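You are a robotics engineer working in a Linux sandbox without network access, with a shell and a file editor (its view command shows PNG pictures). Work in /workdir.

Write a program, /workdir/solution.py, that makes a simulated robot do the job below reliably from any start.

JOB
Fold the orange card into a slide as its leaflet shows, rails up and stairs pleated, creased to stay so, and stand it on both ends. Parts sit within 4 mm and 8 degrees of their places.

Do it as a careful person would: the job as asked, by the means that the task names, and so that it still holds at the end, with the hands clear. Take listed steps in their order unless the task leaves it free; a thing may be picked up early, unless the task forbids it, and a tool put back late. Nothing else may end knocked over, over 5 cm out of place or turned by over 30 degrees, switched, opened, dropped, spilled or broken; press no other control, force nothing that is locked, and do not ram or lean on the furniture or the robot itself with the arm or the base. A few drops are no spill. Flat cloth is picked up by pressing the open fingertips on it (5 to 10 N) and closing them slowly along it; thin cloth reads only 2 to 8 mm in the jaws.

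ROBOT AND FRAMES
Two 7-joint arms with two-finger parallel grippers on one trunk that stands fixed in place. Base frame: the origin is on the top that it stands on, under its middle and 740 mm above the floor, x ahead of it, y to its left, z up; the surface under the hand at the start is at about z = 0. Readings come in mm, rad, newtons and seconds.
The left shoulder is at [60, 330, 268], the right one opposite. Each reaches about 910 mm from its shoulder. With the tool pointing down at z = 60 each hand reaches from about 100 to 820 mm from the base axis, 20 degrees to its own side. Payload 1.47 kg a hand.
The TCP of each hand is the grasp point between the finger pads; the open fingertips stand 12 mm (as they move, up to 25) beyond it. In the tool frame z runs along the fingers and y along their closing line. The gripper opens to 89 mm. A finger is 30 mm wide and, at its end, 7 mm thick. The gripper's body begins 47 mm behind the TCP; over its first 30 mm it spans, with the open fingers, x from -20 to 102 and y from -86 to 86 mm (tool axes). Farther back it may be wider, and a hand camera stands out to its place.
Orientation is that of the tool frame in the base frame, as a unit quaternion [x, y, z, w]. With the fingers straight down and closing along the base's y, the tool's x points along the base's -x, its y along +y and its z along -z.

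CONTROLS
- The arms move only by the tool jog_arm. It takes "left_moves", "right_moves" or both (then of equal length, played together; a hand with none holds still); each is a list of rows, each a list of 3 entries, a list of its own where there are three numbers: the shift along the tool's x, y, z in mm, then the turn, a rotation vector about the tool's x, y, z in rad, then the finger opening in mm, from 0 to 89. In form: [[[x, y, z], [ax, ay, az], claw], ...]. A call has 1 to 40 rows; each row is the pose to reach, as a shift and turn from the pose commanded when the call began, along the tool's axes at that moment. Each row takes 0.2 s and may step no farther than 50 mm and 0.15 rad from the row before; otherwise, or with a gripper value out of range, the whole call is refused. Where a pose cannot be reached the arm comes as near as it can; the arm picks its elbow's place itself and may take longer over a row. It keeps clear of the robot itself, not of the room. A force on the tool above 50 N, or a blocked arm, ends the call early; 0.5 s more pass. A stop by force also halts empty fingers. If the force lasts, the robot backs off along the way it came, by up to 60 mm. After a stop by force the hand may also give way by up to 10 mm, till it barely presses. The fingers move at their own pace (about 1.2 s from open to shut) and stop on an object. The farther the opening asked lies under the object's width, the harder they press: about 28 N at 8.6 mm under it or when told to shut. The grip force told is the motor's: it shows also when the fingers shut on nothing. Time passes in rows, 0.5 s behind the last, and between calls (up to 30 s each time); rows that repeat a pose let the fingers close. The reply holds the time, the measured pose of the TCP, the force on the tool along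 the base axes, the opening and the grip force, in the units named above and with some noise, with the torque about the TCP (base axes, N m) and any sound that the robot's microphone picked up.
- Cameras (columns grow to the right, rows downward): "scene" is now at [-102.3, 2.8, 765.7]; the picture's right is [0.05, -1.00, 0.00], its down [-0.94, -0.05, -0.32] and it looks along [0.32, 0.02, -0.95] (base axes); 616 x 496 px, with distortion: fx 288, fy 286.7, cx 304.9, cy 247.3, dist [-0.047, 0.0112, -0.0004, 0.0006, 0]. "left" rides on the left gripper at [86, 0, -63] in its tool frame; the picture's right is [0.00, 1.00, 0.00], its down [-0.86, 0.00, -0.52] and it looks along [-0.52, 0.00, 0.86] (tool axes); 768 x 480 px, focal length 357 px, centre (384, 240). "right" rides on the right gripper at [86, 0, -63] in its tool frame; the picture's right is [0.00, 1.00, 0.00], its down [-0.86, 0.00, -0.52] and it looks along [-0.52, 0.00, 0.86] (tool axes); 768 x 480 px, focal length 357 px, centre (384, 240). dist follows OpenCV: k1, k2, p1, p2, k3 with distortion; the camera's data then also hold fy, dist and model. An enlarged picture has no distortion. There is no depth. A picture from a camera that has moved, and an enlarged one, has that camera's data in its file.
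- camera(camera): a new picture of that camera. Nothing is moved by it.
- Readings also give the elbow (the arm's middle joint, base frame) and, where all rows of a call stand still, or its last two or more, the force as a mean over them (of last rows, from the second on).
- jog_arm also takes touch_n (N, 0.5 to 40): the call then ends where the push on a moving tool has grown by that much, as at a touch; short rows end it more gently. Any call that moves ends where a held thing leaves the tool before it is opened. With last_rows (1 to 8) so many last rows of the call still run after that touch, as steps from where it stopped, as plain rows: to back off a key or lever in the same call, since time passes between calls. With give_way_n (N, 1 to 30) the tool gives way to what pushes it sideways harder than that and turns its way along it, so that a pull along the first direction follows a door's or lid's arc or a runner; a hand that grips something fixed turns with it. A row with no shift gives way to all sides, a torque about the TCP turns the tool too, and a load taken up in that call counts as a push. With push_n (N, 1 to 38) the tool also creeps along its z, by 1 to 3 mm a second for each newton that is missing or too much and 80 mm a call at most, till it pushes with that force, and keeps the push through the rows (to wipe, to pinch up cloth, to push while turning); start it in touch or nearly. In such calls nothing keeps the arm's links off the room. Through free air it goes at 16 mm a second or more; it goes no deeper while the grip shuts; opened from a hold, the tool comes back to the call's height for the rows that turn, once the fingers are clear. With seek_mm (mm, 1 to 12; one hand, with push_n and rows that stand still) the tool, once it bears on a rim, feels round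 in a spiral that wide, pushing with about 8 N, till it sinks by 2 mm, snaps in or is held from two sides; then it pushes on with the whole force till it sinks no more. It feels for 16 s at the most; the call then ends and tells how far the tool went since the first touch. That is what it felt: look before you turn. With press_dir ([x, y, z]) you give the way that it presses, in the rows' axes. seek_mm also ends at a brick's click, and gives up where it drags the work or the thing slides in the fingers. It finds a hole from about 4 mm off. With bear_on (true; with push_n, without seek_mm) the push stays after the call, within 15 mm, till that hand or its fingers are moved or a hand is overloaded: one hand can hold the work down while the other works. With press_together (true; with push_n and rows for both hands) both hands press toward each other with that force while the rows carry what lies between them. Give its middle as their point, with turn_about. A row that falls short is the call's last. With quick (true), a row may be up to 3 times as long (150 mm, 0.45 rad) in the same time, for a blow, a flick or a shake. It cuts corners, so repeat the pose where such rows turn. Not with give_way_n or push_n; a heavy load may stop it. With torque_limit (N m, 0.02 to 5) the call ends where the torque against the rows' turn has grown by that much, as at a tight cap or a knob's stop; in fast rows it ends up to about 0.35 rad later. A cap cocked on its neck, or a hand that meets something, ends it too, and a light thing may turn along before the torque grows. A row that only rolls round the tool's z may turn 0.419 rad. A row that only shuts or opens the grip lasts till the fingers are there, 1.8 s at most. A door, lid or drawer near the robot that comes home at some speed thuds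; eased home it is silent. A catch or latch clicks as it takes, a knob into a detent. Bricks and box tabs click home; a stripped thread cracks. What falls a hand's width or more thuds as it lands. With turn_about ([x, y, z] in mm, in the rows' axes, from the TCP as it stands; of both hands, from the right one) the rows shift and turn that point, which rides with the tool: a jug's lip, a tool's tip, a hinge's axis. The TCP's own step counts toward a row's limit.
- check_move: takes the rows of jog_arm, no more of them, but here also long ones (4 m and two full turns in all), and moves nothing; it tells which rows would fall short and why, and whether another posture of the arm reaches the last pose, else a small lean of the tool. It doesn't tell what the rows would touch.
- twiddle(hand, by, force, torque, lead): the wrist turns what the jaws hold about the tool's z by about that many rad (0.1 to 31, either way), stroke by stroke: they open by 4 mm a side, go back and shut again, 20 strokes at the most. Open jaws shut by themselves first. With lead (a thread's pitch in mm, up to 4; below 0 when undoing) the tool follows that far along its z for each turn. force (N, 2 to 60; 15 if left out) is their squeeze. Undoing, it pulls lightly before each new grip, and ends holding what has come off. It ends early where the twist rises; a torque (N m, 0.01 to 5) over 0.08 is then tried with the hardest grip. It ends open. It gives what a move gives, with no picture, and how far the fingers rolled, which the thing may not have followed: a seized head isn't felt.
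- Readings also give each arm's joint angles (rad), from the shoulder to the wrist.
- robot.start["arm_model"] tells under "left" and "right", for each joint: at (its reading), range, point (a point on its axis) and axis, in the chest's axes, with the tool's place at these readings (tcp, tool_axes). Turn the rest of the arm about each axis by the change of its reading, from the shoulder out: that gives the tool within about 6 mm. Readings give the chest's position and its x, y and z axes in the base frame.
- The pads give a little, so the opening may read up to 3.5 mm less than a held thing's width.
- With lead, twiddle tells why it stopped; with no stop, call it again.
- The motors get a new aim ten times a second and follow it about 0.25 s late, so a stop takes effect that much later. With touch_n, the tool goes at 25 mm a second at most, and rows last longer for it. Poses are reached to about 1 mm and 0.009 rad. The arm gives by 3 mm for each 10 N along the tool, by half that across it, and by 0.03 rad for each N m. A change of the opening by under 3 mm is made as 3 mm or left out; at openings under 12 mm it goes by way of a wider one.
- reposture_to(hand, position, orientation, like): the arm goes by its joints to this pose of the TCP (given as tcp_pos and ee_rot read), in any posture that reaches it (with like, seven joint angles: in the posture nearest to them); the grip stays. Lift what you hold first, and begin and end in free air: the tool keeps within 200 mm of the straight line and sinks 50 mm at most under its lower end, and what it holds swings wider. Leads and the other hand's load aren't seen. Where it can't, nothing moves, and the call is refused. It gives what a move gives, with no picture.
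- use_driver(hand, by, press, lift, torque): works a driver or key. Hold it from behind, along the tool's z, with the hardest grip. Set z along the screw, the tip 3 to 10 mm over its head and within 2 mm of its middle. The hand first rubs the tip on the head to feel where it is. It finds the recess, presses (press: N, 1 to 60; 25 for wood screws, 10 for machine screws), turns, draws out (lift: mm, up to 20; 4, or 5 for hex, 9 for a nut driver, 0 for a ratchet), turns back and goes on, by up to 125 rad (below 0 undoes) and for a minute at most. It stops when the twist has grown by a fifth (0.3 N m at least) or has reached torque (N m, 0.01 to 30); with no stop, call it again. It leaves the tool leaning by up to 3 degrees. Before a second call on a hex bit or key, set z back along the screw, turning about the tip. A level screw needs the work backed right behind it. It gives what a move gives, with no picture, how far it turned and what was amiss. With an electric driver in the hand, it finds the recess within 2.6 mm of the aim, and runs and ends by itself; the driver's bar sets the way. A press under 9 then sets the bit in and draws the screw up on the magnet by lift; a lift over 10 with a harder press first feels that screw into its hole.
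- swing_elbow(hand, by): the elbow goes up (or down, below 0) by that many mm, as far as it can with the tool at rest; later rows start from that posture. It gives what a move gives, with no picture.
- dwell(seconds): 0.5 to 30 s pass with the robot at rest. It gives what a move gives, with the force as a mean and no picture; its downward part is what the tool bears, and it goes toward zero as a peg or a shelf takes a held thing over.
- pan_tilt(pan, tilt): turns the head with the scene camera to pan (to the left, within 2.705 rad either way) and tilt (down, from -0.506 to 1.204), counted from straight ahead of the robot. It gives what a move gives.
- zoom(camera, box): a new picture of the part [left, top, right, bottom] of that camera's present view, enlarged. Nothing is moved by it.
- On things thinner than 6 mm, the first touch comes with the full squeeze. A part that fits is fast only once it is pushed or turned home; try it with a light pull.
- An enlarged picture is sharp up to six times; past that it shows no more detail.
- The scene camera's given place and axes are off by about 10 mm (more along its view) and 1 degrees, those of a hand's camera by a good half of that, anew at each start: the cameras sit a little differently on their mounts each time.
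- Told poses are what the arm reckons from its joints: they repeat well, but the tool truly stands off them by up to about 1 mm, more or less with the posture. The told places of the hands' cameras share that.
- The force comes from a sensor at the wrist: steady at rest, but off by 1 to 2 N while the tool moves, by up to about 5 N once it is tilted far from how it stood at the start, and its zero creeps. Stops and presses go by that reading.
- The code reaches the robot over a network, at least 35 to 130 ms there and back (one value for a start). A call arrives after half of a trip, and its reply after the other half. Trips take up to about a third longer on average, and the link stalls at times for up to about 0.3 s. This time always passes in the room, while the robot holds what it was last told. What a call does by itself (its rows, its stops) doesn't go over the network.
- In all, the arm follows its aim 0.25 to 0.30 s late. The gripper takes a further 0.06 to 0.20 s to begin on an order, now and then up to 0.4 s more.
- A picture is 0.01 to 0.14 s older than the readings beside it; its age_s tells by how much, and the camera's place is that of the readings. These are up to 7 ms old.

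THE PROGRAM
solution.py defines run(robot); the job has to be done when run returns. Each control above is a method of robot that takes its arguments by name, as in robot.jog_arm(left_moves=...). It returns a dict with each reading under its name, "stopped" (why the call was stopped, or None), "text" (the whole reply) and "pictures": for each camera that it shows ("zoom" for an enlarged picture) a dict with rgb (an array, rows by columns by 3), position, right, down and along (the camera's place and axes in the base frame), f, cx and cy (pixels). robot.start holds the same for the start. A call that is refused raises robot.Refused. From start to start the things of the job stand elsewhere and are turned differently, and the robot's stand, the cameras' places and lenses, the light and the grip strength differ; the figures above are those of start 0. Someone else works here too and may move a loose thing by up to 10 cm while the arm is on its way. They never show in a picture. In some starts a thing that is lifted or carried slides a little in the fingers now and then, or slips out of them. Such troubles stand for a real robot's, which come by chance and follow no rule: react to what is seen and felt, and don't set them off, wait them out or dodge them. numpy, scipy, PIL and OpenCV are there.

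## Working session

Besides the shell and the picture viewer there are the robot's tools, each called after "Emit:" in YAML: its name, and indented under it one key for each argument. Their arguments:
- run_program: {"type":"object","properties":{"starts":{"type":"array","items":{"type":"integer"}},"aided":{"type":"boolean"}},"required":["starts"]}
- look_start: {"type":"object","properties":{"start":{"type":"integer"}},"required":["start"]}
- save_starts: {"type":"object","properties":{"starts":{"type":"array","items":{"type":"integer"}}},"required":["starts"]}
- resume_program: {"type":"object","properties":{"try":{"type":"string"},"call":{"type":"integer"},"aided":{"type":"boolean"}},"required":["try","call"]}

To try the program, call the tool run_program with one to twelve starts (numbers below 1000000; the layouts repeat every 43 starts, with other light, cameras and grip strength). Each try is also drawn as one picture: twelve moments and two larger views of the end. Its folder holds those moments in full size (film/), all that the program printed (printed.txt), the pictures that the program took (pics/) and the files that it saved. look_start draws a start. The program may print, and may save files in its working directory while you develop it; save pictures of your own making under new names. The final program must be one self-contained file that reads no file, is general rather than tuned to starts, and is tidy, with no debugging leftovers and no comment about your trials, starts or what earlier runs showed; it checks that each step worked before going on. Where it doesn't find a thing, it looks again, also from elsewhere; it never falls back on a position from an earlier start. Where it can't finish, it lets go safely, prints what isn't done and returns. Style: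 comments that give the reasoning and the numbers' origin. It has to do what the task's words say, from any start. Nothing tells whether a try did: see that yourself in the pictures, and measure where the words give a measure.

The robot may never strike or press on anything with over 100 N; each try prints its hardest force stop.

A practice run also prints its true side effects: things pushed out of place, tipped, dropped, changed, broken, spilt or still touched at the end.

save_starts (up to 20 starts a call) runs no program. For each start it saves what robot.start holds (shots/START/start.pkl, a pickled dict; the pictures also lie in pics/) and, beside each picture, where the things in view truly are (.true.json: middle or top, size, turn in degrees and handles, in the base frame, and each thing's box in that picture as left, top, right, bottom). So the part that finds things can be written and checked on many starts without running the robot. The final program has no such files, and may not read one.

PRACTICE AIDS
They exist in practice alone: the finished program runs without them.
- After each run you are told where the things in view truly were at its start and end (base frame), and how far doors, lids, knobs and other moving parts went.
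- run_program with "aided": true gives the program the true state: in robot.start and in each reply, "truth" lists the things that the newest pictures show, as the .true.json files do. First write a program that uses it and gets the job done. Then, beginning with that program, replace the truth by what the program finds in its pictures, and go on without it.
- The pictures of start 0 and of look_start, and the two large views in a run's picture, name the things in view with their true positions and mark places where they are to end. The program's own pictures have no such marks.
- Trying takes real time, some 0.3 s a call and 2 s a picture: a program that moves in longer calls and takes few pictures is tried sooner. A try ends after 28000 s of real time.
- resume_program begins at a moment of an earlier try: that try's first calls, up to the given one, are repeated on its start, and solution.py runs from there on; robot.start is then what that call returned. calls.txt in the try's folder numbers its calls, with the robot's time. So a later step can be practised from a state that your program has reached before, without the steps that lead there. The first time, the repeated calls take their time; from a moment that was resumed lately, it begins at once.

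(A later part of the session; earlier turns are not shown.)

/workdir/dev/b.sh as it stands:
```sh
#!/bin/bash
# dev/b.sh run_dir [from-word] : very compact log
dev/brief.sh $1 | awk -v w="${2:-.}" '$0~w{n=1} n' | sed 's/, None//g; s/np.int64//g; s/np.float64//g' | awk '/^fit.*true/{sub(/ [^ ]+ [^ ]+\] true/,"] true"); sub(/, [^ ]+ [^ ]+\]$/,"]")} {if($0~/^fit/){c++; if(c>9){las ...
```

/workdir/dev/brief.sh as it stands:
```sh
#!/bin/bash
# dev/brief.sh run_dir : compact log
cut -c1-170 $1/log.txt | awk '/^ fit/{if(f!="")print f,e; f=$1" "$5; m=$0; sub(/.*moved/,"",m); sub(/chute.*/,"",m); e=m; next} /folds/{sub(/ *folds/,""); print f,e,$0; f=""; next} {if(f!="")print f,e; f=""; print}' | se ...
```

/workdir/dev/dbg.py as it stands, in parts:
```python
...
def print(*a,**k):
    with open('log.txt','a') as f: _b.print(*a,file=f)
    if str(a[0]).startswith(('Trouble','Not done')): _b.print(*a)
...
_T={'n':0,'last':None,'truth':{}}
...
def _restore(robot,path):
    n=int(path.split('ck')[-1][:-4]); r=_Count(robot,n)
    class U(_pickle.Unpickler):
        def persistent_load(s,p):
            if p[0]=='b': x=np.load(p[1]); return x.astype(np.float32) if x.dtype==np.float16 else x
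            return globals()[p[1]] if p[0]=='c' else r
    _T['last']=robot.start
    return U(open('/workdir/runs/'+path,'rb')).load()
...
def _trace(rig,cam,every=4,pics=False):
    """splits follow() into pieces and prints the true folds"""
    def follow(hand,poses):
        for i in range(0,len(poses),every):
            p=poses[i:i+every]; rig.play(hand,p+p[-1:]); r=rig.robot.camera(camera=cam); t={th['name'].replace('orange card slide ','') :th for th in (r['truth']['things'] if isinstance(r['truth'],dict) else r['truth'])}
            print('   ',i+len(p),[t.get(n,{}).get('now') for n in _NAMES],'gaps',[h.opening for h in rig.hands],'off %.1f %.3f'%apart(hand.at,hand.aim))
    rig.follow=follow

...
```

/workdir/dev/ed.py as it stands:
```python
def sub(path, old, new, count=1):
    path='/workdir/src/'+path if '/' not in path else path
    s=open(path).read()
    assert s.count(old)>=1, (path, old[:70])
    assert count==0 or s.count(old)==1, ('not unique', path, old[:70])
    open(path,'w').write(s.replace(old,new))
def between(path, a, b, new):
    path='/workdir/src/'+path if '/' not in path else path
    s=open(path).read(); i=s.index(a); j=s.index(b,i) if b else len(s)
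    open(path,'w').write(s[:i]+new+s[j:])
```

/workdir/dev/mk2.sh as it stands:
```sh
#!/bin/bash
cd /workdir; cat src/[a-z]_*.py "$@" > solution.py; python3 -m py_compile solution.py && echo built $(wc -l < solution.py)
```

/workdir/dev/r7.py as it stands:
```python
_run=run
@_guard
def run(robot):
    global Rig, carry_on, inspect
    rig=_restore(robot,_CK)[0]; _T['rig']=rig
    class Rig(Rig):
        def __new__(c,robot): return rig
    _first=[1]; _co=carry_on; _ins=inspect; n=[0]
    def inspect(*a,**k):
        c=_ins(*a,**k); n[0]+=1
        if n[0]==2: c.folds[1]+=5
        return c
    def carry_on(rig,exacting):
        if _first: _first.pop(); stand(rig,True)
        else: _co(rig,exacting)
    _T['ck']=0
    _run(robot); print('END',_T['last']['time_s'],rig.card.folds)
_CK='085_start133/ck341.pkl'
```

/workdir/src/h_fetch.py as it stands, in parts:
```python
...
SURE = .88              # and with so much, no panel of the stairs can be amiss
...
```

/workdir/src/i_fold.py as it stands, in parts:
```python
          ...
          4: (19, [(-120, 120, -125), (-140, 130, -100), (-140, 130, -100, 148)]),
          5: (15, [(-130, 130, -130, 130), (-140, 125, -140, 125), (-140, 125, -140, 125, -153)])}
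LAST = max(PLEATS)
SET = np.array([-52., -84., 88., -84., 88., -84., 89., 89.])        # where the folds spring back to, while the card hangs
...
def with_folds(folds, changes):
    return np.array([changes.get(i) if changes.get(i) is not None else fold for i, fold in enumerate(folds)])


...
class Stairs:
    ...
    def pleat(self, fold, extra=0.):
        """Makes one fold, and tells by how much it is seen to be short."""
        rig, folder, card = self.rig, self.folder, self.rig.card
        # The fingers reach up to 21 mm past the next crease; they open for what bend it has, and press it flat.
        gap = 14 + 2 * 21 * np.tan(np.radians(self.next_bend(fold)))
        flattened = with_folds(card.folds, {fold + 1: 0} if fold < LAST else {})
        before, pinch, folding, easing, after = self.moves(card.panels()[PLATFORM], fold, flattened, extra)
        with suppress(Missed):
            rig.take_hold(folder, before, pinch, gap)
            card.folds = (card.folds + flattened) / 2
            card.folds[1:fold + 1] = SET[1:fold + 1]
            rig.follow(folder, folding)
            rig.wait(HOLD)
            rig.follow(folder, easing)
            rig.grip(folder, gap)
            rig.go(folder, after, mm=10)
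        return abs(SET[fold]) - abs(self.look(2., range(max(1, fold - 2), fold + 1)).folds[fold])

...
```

Emit:
resume_program:
  try: "085_start133"
  call: 341
  aided: true

```text
start 133: the program ran to its end; ended at 904 s after 101 calls; force stops 0; side effects: none; picture: runs/086_start133/film.png
truly, at the start (base frame, mm): orange card slide middle [221.0, 336.0, 1.0], turned 11.0 degrees; slide leaflet middle [274.0, -44.0, 133.0], turned -133.0 degrees
truly, at the end (base frame, mm): orange card slide middle [266.0, 448.0, 48.0], turned 52.0 degrees; orange card slide platform middle [319.0, 517.0, 90.0], turned to -47.5 degrees (shut -42.0, open 0.0); orange card slide top riser middle [331.0, 533.0, 71.0], turned to -82.8 degrees (shut -94.0, open 0.0); orange card slide upper tread middle [339.0, 543.0, 59.0], turned to 99.3 degrees (shut 94.0, open 0.0); orange card slide middle riser middle [349.0, 556.0, 46.0], turned to -83.3 degrees (shut -94.0, open 0.0); orange card slide lower tread middle [359.0, 570.0, 30.0], turned to 69.2 degrees (shut 94.0, open 0.0); orange card slide bottom riser middle [368.0, 581.0, 14.0], turned to -79.8 degrees (shut -94.0, open 0.0); orange card slide near rail middle [283.0, 430.0, 55.0], turned to 88.6 degrees (shut 92.0, open 0.0); orange card slide far rail middle [244.0, 460.0, 55.0], turned to 87.9 degrees (shut 92.0, open 0.0)
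truly, parts that move: orange card slide middle riser turns from -94 (shut) to 0 (open) degrees: -0 at the start, -140 to 1.1 on the way, -83.3 at the end; orange card slide lower tread turns from 94 (shut) to 0 (open) degrees: -0 at the start, -4 to 148.3 on the way, 69.2 at the end; orange card slide upper tread turns from 94 (shut) to 0 (open) degrees: -0 at the start, -9 to 172 on the way, 99.3 at the end; orange card slide bottom riser turns from -94 (shut) to 0 (open) degrees: -0 at the start, -140 to 0.6 on the way, -79.8 at the end; orange card slide top riser turns from -94 (shut) to 0 (open) degrees: -0 at the start, -140 to -0 on the way, -82.8 at the end; orange card slide platform turns from -42 (shut) to 0 (open) degrees: -0 at the start, -86.5 to -0 on the way, -47.5 at the end; orange card slide near rail turns from 92 (shut) to 0 (open) degrees: 0 at the start, 0 to 148.7 on the way, 88.6 at the end; orange card slide far rail turns from 92 (shut) to 0 (open) degrees: 0 at the start, 0 to 147.5 on the way, 87.9 at the end
Trouble: the folds have opened on the way.
```

```bash
cd /workdir && dev/mk2.sh; dev/b.sh runs/086_start133
```

```text
built 1895
> stand [True] t704 call 341
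fit1 0.98 [0.2 1. 0.2] [ 0.2 0.1 -0.3] [-49.7 -85.8 87.6 -83.2 86.9 -82.9] true [-49.6, -86.2, 88.9, -84.5, 87.7, -83.5]
fit2 0.98 [ 0.7 -0.4 0.3] [0.1 0. 0. ] [-49.9 -85. 87.6 -83.1 86.7 -82.8] true [-49.6, -85.6, 88.7, -84.2, 87.6, -83.4]
 [ 0.7 -0.4 0.3] [0.1 0. 0. ] Trouble: the have opened on the way.
> back_off [] t711 call 346
> __init__  t714 call 348
fit3 0.97 [ 0.4 -0.3 -1.3] [-0.3 -0.4 0.2] [-49.9 -83.8 87. -82.5 86.8 -81.4] true [-50.4, -84.0, 88.7, -83.6, 87.6, -83.3]
> hand_over [182.0] t730 call 358
fit4 0.99 [ 0.4 -0.6 -0.1] [ 0.1 -0. 0.1] [-50.6 -83.6 87.4 -81.9 86.5 -83.] true [-50.4, -84.0, 88.7, -83.6, 87.6, -83.3]
> hand_over [177.0] t738 call 365
fit5 0.99 [ 0. 0.6 -1.2] [ 0.1 -0.4 -0.1] [-50. -83.8 87.7 -82.9 86.2 -81.8] true [-50.4, -84.0, 88.6, -83.6, 87.6, -83.3]
> pleat [5] t746 call 372
fit6 0.99 [-0.8 0.4 1.1] [ 0.1 0.3 -0. ] [-50.4 -85.6 95.8 -77.9 54.2 -70.2] true [-50.4, -86.5, 97.3, -77.9, 50.4, -67.3]
> pleat [(5)] t781 call 382
fit7 0.98 [0.1 0.3 0.6] [-0. 0.2 -0. ] [-50.6 -85.5 98.1 -83.8 66. -78.4] true [-50.3, -86.4, 99.8, -84.7, 63.4, -77.2]
> pleat [(5), 4.0] t815 call 392
fit8 0.99 [-0.2 0.2 0.5] [-0.1 0.2 -0.1] [-50.8 -85.7 98.3 -83.9 70.2 -78.8] true [-50.3, -86.4, 99.4, -84.7, 69.2, -79.8]
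> mend_platform [] t849 call 402
> hand_over [182.0] t849 call 402
fit9 0.97 [ 1.5 -1.1 0.2] [-0. 0. 0.1] [-50.5 -86.1 98.1 -82.4 67.7 -79.9] true [-50.3, -86.4, 99.4, -84.7, 69.2, -79.8]
> hand_over [182.0, 29.0] t862 call 409
fit10 0.99 [ 0.6 0.8 -1.2] [ 0.1 -0.3 -0.1] [-50. -85.9 97.8 -83.6 68.4 -78.5] true [-50.3, -86.4, 99.4, -84.7, 69.2, -79.8]
> stand [True] t876 call 419
fit11 0.98 [0.2 0.4 0.3] [ 0.1 0.1 -0.1] [-50.2 -85.8 97.9 -83.5 68.3 -79.1] true [-50.3, -86.4, 99.4, -84.7, 69.2, -79.8]
fit12 0.91 [0.8 0.3 0.4] [ 0.1 0.1 -0.1] [-50. -85.2 98.1 -83.2 68.4 -79.3] true [-50.0, -85.6, 99.3, -84.3, 69.2, -79.8]
fit13 0.95 [ 0.1 -0.2 0.3] [ 0. 0.1 -0. ] [-50.4 -84.9 98.1 -83.1 68.4 -79.4] true [-50.0, -85.6, 99.3, -84.3, 69.2, -79.8]
fit14 0.97 [0. 0. 0.] [0. 0. 0.] [-48.8 -84.5 98.1 -83.1 68.4 -79.4] true [-48.4, -85.2, 99.3, -84.2, 69.2, -79.8]
fit15 0.98 [0. 0. 0.] [0. 0. 0.] [-48.3 -83.7 98.1 -82.9 68.4 -79.4] true [-48.0, -84.4, 99.3, -83.9, 69.2, -79.8]
fit16 0.98 [0. 0. 0.] [0. 0. 0.] [-47.8 -82.9 98.1 -82.5 68.4 -79.4] true [-47.5, -83.6, 99.3, -83.5, 69.2, -79.8]
fit17 0.93 [0.3 0.3 1.5] [-0.2 0.5 -0.1] [-47.9 -82. 98.2 -81.4 67.8 -80.7] true [-47.5, -82.8, 99.3, -83.3, 69.2, -79.8]
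The slide stands on both ends.
The top riser is folded by 82 degrees where the leaflet shows 94.
The middle riser is folded by 81 degrees where the leaflet shows 94.
The lower tread is folded by 68 degrees where the leaflet shows 94.
The bottom riser is folded by 81 degrees where the leaflet shows 94.
END 904.2 [-47.9 -82. 98.2 -81.4 67.8 -80.7 86.7 85.9]
```

```bash
cd /workdir
cat > dev/r6.py <<'E'

@_guard
def run(robot):
    stairs=_restore(robot,_CK)[0]; rig=stairs.rig; _T['rig']=rig
    _trace(rig,stairs.holder.side,4)
    for f in _FOLDS: stairs.pleat(f)
    print('END',rig.card.folds)
_CK='085_start133/ck324.pkl'
_FOLDS=[5]
E
sed -i "s/,'F',hand.force,'M',_T\['last'\]\[hand.side+'_ft_torque'\]//" dev/dbg.py; dev/mk2.sh dev/dbg.py dev/r6.py; cat dev/chain.py | head -70
```

```text
built 2033
import numpy as np
from scipy.optimize import minimize
np.set_printoptions(precision=1,suppress=True,linewidth=150)
L=np.array([44,28,28,28,28,28.])
def pts(q):
    th=np.radians(np.cumsum(q)); n=len(q)
    return np.vstack([[0,0],np.cumsum(np.c_[np.cos(th),np.sin(th)]*L[:n,None],0)])   # H1..H(n+1)
class Chain:
    def __init__(s,f=.11,e0=9.,a=.48,b=4.,rel=.85,kpow=1.):
        s.q=np.zeros(6); s.r=np.zeros(6); s.D=np.zeros(6); s.x=np.ones(6); s.f=f; s.e0=e0; s.a=a; s.b=b; s.rel=rel; s.kpow=kpow
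    def E(s): return np.maximum(s.e0,s.a*s.D+s.b)
    def k(s): return (s.e0/s.E())**s.kpow/s.e0
    def upd(s,hold=False):
        s.D=np.maximum(s.D,abs(s.q)); E=s.E()
        if hold: s.x=np.where(abs(s.q-s.r)>E*s.rel,s.rel,s.x); E=E*s.rel
        s.r=np.clip(s.r,s.q-E,s.q+E)
    def step(s,n,P=None,th=None):
        """hinges 0..n-1 active; hinge n-1 at P, child direction th"""
        E=s.E()[:n]; k=s.k()[:n]; r=s.r[:n]; q0=s.q[:n].copy(); eps=.15
        def fn(q):
            d=q-r; c=np.clip(d,-E,E); dq=q-q0; sq=np.sqrt(dq*dq+eps*eps)
            return (k*c*(d-c/2)).sum()+s.f*sq.sum(), k*c+s.f*dq/sq
        cons=[]
        if P is not None:
            def c(q): return np.r_[pts(q)[n-1]-P, q.sum()-th] if n>2 else np.r_[q[0]-np.degrees(np.arctan2(P[1],P[0])),q.sum()-th] if n==2 else np.r_[q.sum()-th]
            cons=[{'type':'eq','fun':c}]
        res=minimize(fn,q0,jac=True,constraints=cons,bounds=[(-140,175)]*n,method='SLSQP',options=dict(maxiter=200,ftol=1e-7))
        s.q[:n]=res.x; s.upd()
    def move(s,n,P,th,step=3.):
        P0=pts(s.q)[n-1]; t0=s.q[:n].sum(); N=int(max(1,abs(th-t0)/step,np.linalg.norm(P-P0)/1.))
        for i in range(N): s.step(n,P0+(P-P0)*(i+1)/N,t0+(th-t0)*(i+1)/N)
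    def free(s):
        k=s.k(); b=s.f/k; s.q=np.clip(s.q,s.r-b,s.r+b)
if __name__=='__main__':
    c=Chain()
    for k,tos in enumerate([(-88,),(-130,-142),(130,145,152),(-130,-150,-160,-170),(130,150,170,180),(-130,-150,-160,-170)]):
        P=pts(c.q)[k]; t0=c.q[:k].sum()
        for to in tos: c.move(k+1,P,t0+to); print(k,to,c.q)
        c.upd(True); c.move(k+1,P,t0+(np.sign(to)*88 if k else -52)); c.free(); print('free',c.q)
```

Emit:
resume_program:
  try: "085_start133"
  call: 324
  aided: true

```text
start 133: the program ran to its end; ended at 718 s after 36 calls; force stops 0; side effects: card slide platform is still touched; picture: runs/087_start133/film.png
truly, at the start (base frame, mm): orange card slide middle [221.0, 336.0, 1.0], turned 11.0 degrees; slide leaflet middle [274.0, -44.0, 133.0], turned -133.0 degrees
truly, at the end (base frame, mm): orange card slide middle [347.0, 121.0, 478.0], turned -1.0 degrees; orange card slide platform middle [421.0, 120.0, 540.0], turned to -49.6 degrees (shut -42.0, open 0.0); orange card slide top riser middle [444.0, 121.0, 526.0], turned to -86.3 degrees (shut -94.0, open 0.0); orange card slide upper tread middle [459.0, 121.0, 513.0], turned to 88.9 degrees (shut 94.0, open 0.0); orange card slide middle riser middle [475.0, 121.0, 500.0], turned to -84.5 degrees (shut -94.0, open 0.0); orange card slide bottom riser middle [508.0, 122.0, 475.0], turned to -83.6 degrees (shut -94.0, open 0.0); orange card slide lower tread middle [491.0, 121.0, 487.0], turned to 87.7 degrees (shut 94.0, open 0.0); orange card slide near rail middle [342.0, 96.0, 484.0], turned to 88.6 degrees (shut 92.0, open 0.0); orange card slide far rail middle [341.0, 145.0, 484.0], turned to 87.9 degrees (shut 92.0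, open 0.0)
truly, parts that move: orange card slide middle riser turns from -94 (shut) to 0 (open) degrees: -0 at the start, -140 to 1.1 on the way, -84.5 at the end; orange card slide lower tread turns from 94 (shut) to 0 (open) degrees: -0 at the start, -4 to 148.3 on the way, 87.7 at the end; orange card slide upper tread turns from 94 (shut) to 0 (open) degrees: -0 at the start, -9 to 153.3 on the way, 88.9 at the end; orange card slide bottom riser turns from -94 (shut) to 0 (open) degrees: -0 at the start, -140 to 0.6 on the way, -83.6 at the end; orange card slide top riser turns from -94 (shut) to 0 (open) degrees: -0 at the start, -140 to -0 on the way, -86.3 at the end; orange card slide platform turns from -42 (shut) to 0 (open) degrees: -0 at the start, -86.5 to -0 on the way, -49.6 at the end; orange card slide near rail turns from 92 (shut) to 0 (open) degrees: 0 at the start, 0 to 148.7 on the way, 88.6 at the end; orange card slide far rail turns from 92 (shut) to 0 (open) degrees: 0 at the start, 0 to 147.5 on the way, 87.9 at the end
```

```bash
cd /workdir && dev/mk2.sh; cut -c1-150 runs/087_start133/log.txt
```

```text
built 1895
> pleat [5] t675 call 324
    4 [-49.6, -107.7, 99.9, -88.0, 109.2, -93.3, 87.9, 88.6] gaps [2.0, 2.0] off 0.6 0.004
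    8 [-49.6, -127.2, 108.7, -90.8, 131.1, -103.8, 87.9, 88.6] gaps [2.0, 2.0] off 0.8 0.007
    12 [-49.6, -138.8, 112.5, -97.7, 140.8, -110.2, 87.9, 88.6] gaps [2.0, 2.0] off 0.4 0.002
    16 [-49.6, -140.0, 102.9, -112.7, 146.3, -110.0, 87.9, 88.6] gaps [2.0, 2.0] off 0.4 0.004
    20 [-49.6, -140.0, 107.5, -120.7, 141.7, -120.7, 87.9, 88.6] gaps [2.0, 2.0] off 0.3 0.006
    24 [-49.6, -138.8, 115.2, -133.2, 134.6, -128.7, 87.9, 88.6] gaps [2.0, 2.0] off 0.1 0.007
    28 [-49.6, -137.9, 121.5, -140.0, 126.6, -140.0, 87.9, 88.6] gaps [2.0, 2.0] off 0.6 0.002
    31 [-49.6, -140.0, 142.4, -140.0, 93.5, -140.0, 87.9, 88.6] gaps [2.0, 2.0] off 1.0 0.004
    4 [-49.6, -126.1, 128.7, -140.0, 102.8, -129.2, 87.9, 88.6] gaps [2.0, 2.0] off 0.5 0.002
    8 [-49.6, -113.9, 118.3, -134.1, 104.2, -118.2, 87.9, 88.6] gaps [2.0, 2.0] off 0.5 0.004
    12 [-49.6, -107.5, 109.6, -116.1, 101.3, -111.3, 87.9, 88.6] gaps [2.0, 2.0] off 0.8 0.004
    16 [-49.6, -100.3, 102.8, -101.8, 97.4, -102.0, 87.9, 88.6] gaps [2.0, 2.0] off 0.8 0.005
    20 [-49.6, -91.7, 96.2, -90.5, 93.1, -90.9, 87.9, 88.6] gaps [2.0, 2.0] off 0.5 0.003
    21 [-49.6, -89.2, 94.5, -87.7, 91.8, -88.3, 87.9, 88.6] gaps [2.0, 2.0] off 0.8 0.001
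 fit1 t718 n2 match 0.97 moved [ 0.2 -0.2 -0.1] [0.  0.  0.1] chute err [ 0.3 -0.7  0.1] end err [ 0.1 -0.1 -0. ]
     folds [-50.4 -86.   89.4 -83.5  86.3 -82.9  86.7  85.9] true [-49.6, -86.3, 88.9, -84.5, 87.7, -83.6, 87.9, 88.6]
END [-50.4 -86.   89.4 -83.5  86.3 -82.9  86.7  85.9]
```

```bash
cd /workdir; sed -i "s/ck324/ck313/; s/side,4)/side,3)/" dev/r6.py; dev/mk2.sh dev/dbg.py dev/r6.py
```

```text
built 2033
```

Emit:
resume_program:
  try: "085_start133"
  call: 313
  aided: true

```text
start 133: the program ran to its end; ended at 693 s after 54 calls; force stops 0; side effects: card slide platform is still touched; picture: runs/088_start133/film.png
truly, at the start (base frame, mm): orange card slide middle [221.0, 336.0, 1.0], turned 11.0 degrees; slide leaflet middle [274.0, -44.0, 133.0], turned -133.0 degrees
truly, at the end (base frame, mm): orange card slide middle [347.0, 121.0, 478.0], turned -1.0 degrees; orange card slide platform middle [421.0, 120.0, 540.0], turned to -49.6 degrees (shut -42.0, open 0.0); orange card slide top riser middle [444.0, 121.0, 526.0], turned to -86.3 degrees (shut -94.0, open 0.0); orange card slide upper tread middle [459.0, 121.0, 513.0], turned to 88.9 degrees (shut 94.0, open 0.0); orange card slide middle riser middle [475.0, 121.0, 500.0], turned to -84.5 degrees (shut -94.0, open 0.0); orange card slide bottom riser middle [508.0, 122.0, 475.0], turned to -83.5 degrees (shut -94.0, open 0.0); orange card slide lower tread middle [491.0, 121.0, 487.0], turned to 87.7 degrees (shut 94.0, open 0.0); orange card slide near rail middle [342.0, 97.0, 484.0], turned to 88.6 degrees (shut 92.0, open 0.0); orange card slide far rail middle [341.0, 145.0, 484.0], turned to 87.9 degrees (shut 92.0, open 0.0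)
truly, parts that move: orange card slide middle riser turns from -94 (shut) to 0 (open) degrees: -0 at the start, -140 to 1.1 on the way, -84.5 at the end; orange card slide lower tread turns from 94 (shut) to 0 (open) degrees: -0 at the start, -4 to 148.3 on the way, 87.7 at the end; orange card slide upper tread turns from 94 (shut) to 0 (open) degrees: -0 at the start, -9 to 153.3 on the way, 88.9 at the end; orange card slide bottom riser turns from -94 (shut) to 0 (open) degrees: -0 at the start, -140 to 0.5 on the way, -83.5 at the end; orange card slide top riser turns from -94 (shut) to 0 (open) degrees: -0 at the start, -140 to -0 on the way, -86.3 at the end; orange card slide platform turns from -42 (shut) to 0 (open) degrees: -0 at the start, -86.5 to -0 on the way, -49.6 at the end; orange card slide near rail turns from 92 (shut) to 0 (open) degrees: 0 at the start, 0 to 148.7 on the way, 88.6 at the end; orange card slide far rail turns from 92 (shut) to 0 (open) degrees: 0 at the start, 0 to 147.5 on the way, 87.9 at the end
```

```bash
cd /workdir && dev/mk2.sh; cut -c1-150 runs/088_start133/log.txt
```

```text
built 1895
> pleat [5] t639 call 313
    3 [-49.6, -102.0, 99.3, -92.3, 100.2, -2.0, 87.9, 88.6] gaps [2.0, 2.0] off 0.2 0.005
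    6 [-49.6, -115.8, 110.2, -102.7, 113.4, -3.3, 87.9, 88.6] gaps [2.0, 2.0] off 0.7 0.004
    9 [-49.6, -129.7, 122.8, -114.9, 126.8, -4.8, 87.9, 88.6] gaps [2.0, 2.0] off 0.4 0.004
    12 [-49.6, -137.5, 124.9, -123.0, 131.0, -6.0, 87.9, 88.6] gaps [2.0, 2.0] off 0.6 0.004
    15 [-49.6, -139.9, 118.5, -130.2, 131.6, -5.0, 87.9, 88.6] gaps [2.0, 2.0] off 0.3 0.008
    18 [-49.6, -138.6, 120.2, -140.0, 127.6, -9.2, 87.9, 88.6] gaps [2.0, 2.0] off 0.3 0.006
    21 [-49.6, -140.0, 125.8, -140.0, 121.3, -21.7, 87.9, 88.6] gaps [2.0, 2.0] off 0.7 0.004
    24 [-49.6, -140.0, 124.1, -140.0, 123.3, -37.1, 87.9, 88.6] gaps [2.0, 2.0] off 0.5 0.002
    27 [-49.6, -140.0, 123.9, -140.0, 123.6, -52.3, 87.9, 88.6] gaps [2.0, 2.0] off 0.6 0.006
    30 [-49.6, -140.0, 124.5, -140.0, 123.8, -67.8, 87.9, 88.6] gaps [2.0, 2.0] off 0.5 0.004
    33 [-49.6, -140.0, 124.2, -140.0, 124.2, -82.7, 87.9, 88.6] gaps [2.0, 2.0] off 0.7 0.006
    36 [-49.6, -140.0, 124.6, -140.0, 123.7, -97.6, 87.9, 88.6] gaps [2.0, 2.0] off 0.3 0.006
    39 [-49.6, -139.9, 124.4, -140.0, 123.9, -112.5, 87.9, 88.6] gaps [2.0, 2.0] off 0.3 0.003
    42 [-49.6, -140.0, 124.7, -140.0, 123.4, -127.2, 87.9, 88.6] gaps [2.0, 2.0] off 0.8 0.005
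    45 [-49.6, -140.0, 127.6, -140.0, 118.6, -140.0, 87.9, 88.6] gaps [2.0, 2.0] off 0.8 0.003
    47 [-49.6, -140.0, 135.2, -140.0, 100.7, -140.0, 87.9, 88.6] gaps [2.0, 2.0] off 1.4 0.002
    3 [-49.6, -130.6, 127.8, -140.0, 108.6, -134.8, 87.9, 88.6] gaps [2.0, 2.0] off 0.4 0.004
    6 [-49.6, -117.8, 118.1, -139.1, 107.6, -122.5, 87.9, 88.6] gaps [2.0, 2.0] off 0.4 0.005
    9 [-49.6, -112.5, 113.3, -128.8, 105.1, -115.9, 87.9, 88.6] gaps [2.0, 2.0] off 0.7 0.002
    12 [-49.6, -108.5, 109.0, -116.4, 102.6, -110.5, 87.9, 88.6] gaps [2.0, 2.0] off 0.5 0.006
    15 [-49.6, -102.7, 104.0, -105.3, 98.8, -103.6, 87.9, 88.6] gaps [2.0, 2.0] off 0.7 0.003
    18 [-49.6, -96.9, 99.3, -95.4, 95.1, -95.9, 87.9, 88.6] gaps [2.0, 2.0] off 0.9 0.003
    21 [-49.6, -89.7, 94.0, -87.6, 92.0, -87.4, 87.9, 88.6] gaps [2.0, 2.0] off 0.3 0.001
 fit1 t693 n2 match 0.98 moved [-0.  -0.6  0.2] [0.  0.1 0. ] chute err [ 0.3 -0.7  0. ] end err [ 0.2 -0.3 -0.1]
     folds [-50.4 -86.1  89.4 -83.2  86.1 -82.8  86.7  85.9] true [-49.6, -86.3, 88.9, -84.5, 87.7, -83.5, 87.9, 88.6]
END [-50.4 -86.1  89.4 -83.2  86.1 -82.8  86.7  85.9]
```

```bash
cd /workdir; python3 - <<'E'
import sys; sys.path.insert(0,'dev')
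from ed import *
sub('i_fold.py','(-140, 125, -140, 125, -153)','(-140, 125, -140, 125, -149)')
sub('i_fold.py','''        flattened = with_folds(card.folds, {fold + 1: 0} if fold < LAST else {})
''','''        flattened = with_folds(card.folds, {fold + 1: 0} if fold < LAST else {})
        # Driven past its stop, the last fold forces the tread above it open. Unlike a fresh one, a made one needs no surplus.
        extra -= (fold == LAST) * 9 * card.folds[LAST] / SET[LAST]
''')
E
dev/mk2.sh dev/dbg.py dev/r7.py
```

```text
built 2044
```

Emit:
resume_program:
  try: "085_start133"
  call: 341
  aided: true

```text
start 133: the program ran to its end; ended at 855 s after 88 calls; force stops 0; side effects: none; picture: runs/089_start133/film.png
truly, at the start (base frame, mm): orange card slide middle [221.0, 336.0, 1.0], turned 11.0 degrees; slide leaflet middle [274.0, -44.0, 133.0], turned -133.0 degrees
truly, at the end (base frame, mm): orange card slide middle [340.0, 494.0, 48.0], turned 54.0 degrees; orange card slide platform middle [390.0, 564.0, 91.0], turned to -47.6 degrees (shut -42.0, open 0.0); orange card slide top riser middle [402.0, 580.0, 73.0], turned to -82.9 degrees (shut -94.0, open 0.0); orange card slide upper tread middle [409.0, 591.0, 58.0], turned to 88.7 degrees (shut 94.0, open 0.0); orange card slide near rail middle [357.0, 476.0, 56.0], turned to 86.9 degrees (shut 92.0, open 0.0); orange card slide middle riser middle [418.0, 602.0, 42.0], turned to -83.2 degrees (shut -94.0, open 0.0); orange card slide far rail middle [317.0, 504.0, 56.0], turned to 87.9 degrees (shut 92.0, open 0.0); orange card slide lower tread middle [426.0, 614.0, 28.0], turned to 87.6 degrees (shut 94.0, open 0.0); orange card slide bottom riser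 middle [435.0, 626.0, 14.0], turned to -83.6 degrees (shut -94.0, open 0.0)
truly, parts that move: orange card slide platform turns from -42 (shut) to 0 (open) degrees: -49.6 at the start, -81.5 to -29.9 on the way, -47.6 at the end; orange card slide top riser turns from -94 (shut) to 0 (open) degrees: -86.2 at the start, -140 to -82.9 on the way, -82.9 at the end; orange card slide upper tread turns from 94 (shut) to 0 (open) degrees: 88.9 at the start, 88.1 to 125.6 on the way, 88.7 at the end; orange card slide middle riser turns from -94 (shut) to 0 (open) degrees: -84.5 at the start, -140 to -83.2 on the way, -83.2 at the end; orange card slide lower tread turns from 94 (shut) to 0 (open) degrees: 87.7 at the start, 87.4 to 124.9 on the way, 87.6 at the end; orange card slide far rail turns from 92 (shut) to 0 (open) degrees: 87.9 at the start, 87.9 to 87.9 on the way, 87.9 at the end; orange card slide near rail turns from 92 (shut) to 0 (open) degrees: 88.6 at the start, 86.9 to 88.6 on the way, 86.9 at the end; orange card slide bottom riser turns from -94 (shut) to 0 (open) degrees: -83.5 at the start, -140 to -82.5 on the way, -83.6 at the end
Trouble: the folds have opened on the way.
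```

```bash
cd /workdir && dev/mk2.sh; dev/b.sh runs/089_start133
```

```text
built 1897
> stand [True] t704 call 341
fit1 0.98 [-0. 1. 0.2] [ 0.2 0.1 -0.2] [-49.6 -85.8 87.6 -83.2 86.9 -82.9] true [-49.6, -86.2, 88.9, -84.5, 87.7, -83.5]
fit2 0.93 [5.5 1. 0.3] [0.1 0.1 0.6] [-49.6 -84.4 86.7 -82.6 86.3 -82.9] true [-49.5, -85.1, 88.1, -84.0, 87.4, -83.4]
 [5.5 1. 0.3] [0.1 0.1 0.6] Trouble: the have opened on the way.
> back_off [] t710 call 346
> __init__  t712 call 348
fit3 0.96 [ 1.5 0.5 -0.6] [-0.3 -0.2 -0.1] [-30.4 -84.2 87.2 -82.6 86.4 -81.3] true [-30.1, -84.0, 88.1, -83.6, 87.4, -83.3]
> hand_over [182.0] t726 call 358
fit4 0.98 [ 0.7 -0.2 -0.4] [ 0. -0.1 -0. ] [-46. -83.9 86.8 -81.6 86.4 -83.] true [-46.1, -84.0, 88.1, -83.6, 87.4, -83.3]
> hand_over [177.0] t736 call 365
fit5 1.00 [-0. -0.2 -1.7] [ 0. -0.5 0.2] [-45.5 -84.1 87.6 -83.2 86.4 -81.7] true [-46.1, -84.0, 88.1, -83.6, 87.4, -83.3]
> pleat [5] t744 call 372
fit6 1.00 [-0.4 0.5 1.1] [ 0.1 0.3 -0.1] [-45.9 -86.6 88.8 -82.9 86.2 -83.1] true [-46.1, -86.3, 88.9, -84.5, 87.7, -83.6]
> mend_platform [] t778 call 382
fit7 0.99 [ 0.5 -0.4 -0.1] [-0.1 -0. 0.1] [-54.1 -86.2 88.4 -84.3 87.6 -83.4] true [-54.2, -86.3, 88.9, -84.5, 87.7, -83.6]
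> hand_over [182.0] t803 call 389
fit8 0.97 [ 0.6 -0.2 0.5] [-0. 0.2 -0.1] [-54.5 -85.7 87.8 -82.8 86.4 -83.4] true [-54.2, -86.3, 88.9, -84.5, 87.7, -83.6]
> hand_over [182.0, 29.0] t815 call 396
fit9 0.99 [ 0.1 1. -0.9] [ 0. -0.2 -0.3] [-53.9 -86.1 87.8 -83.4 86.8 -82.7] true [-54.2, -86.2, 88.8, -84.5, 87.7, -83.6]
> stand [True] t828 call 406
fit10 0.98 [-0.1 0.2 0.1] [ 0.1 0. -0.1] [-54.1 -86. 87.9 -83.1 86.5 -82.9] true [-54.2, -86.2, 88.8, -84.5, 87.7, -83.6]
fit11 0.93 [0.5 0.5 0.6] [ 0.2 0.2 -0.1] [-52.5 -85.2 88. -83. 86.5 -82.8] true [-52.1, -85.5, 88.7, -84.2, 87.6, -83.6]
fit12 0.98 [ 0.1 -0. 0.2] [-0. 0.1 0. ] [-52.6 -85.1 88.1 -83.2 86.4 -82.9] true [-52.1, -85.5, 88.7, -84.2, 87.6, -83.6]
fit13 0.99 [0. 0. 0.] [0. 0. 0.] [-48.9 -85. 88.1 -83.1 86.4 -82.9] true [-48.5, -85.5, 88.7, -84.2, 87.6, -83.6]
fit14 0.98 [0. 0. 0.] [0. 0. 0.] [-48.6 -84.1 88.1 -83. 86.4 -82.9] true [-48.1, -84.6, 88.7, -83.9, 87.6, -83.6]
fit15 0.98 [0. 0. 0.] [0. 0. 0.] [-48.1 -83.2 88.1 -82.6 86.4 -82.9] true [-47.6, -83.7, 88.7, -83.6, 87.6, -83.6]
fit16 0.96 [ 0.4 -0. 1.4] [-0.3 0.5 -0.2] [-48.2 -82. 87.8 -82.4 86.6 -82.7] true [-47.6, -82.9, 88.7, -83.2, 87.6, -83.6]
The slide stands on both ends.
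The top riser is folded by 82 degrees where the leaflet shows 94.
The middle riser is folded by 82 degrees where the leaflet shows 94.
The bottom riser is folded by 83 degrees where the leaflet shows 94.
END 855.4 [-48.2 -82. 87.8 -82.4 86.6 -82.7 86.7 85.9]
```

```bash
cd /workdir && dev/mk2.sh && python3 dev/unused.py | head -5 && cp solution.py dev/solution_090.py && grep -n "open(\|pickle\|truth\|_T\[" solution.py; tail -28 solution.py
```

```text
built 1897
unused run
undefined set()
longest 130
117 # The card's frame lies in its mid-plane: x runs from the chute's foot to the stairs' foot and z stands on
118 # the printed face. Sizes were measured in enlarged pictures. A fold counts positive towards the printed face.
    rig.travel(hand, [q for _, q in setting_postures(rig, hand, rest, grip)])
    rig.go(hand, shift(z=-120) @ hand.aim, mm=15)
    release(rig)
    rig.go(hand, shift(z=120) @ hand.aim)


def run(robot):
    rig, trouble = Rig(robot), None
    for attempt in range(6):
        try:
            if trouble:
                back_off(rig)
            carry_on(rig, exacting=attempt < 3)
            print('The slide stands on both ends.')
            break
        except (Trouble, robot.Refused) as new:
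            print(f'Trouble: {(trouble := new)}.')
    else:
        with suppress(Trouble, robot.Refused):
            back_off(rig)
            if rig.card.holder:
                lay_down(rig)
            for hand in rig.hands if rig.room else []:
                rig.park(hand)
        print('Not done: the slide does not stand' + (', and a hand still holds the card.' if rig.card.holder else '.'))
    for name, fold, drawn in zip(FOLD_NAMES, abs(rig.card.folds), abs(LEAFLET)):
        if abs(fold - drawn) > 8:
            print(f'The {name} is folded by {fold:.0f} degrees where the leaflet shows {drawn:.0f}.')
```

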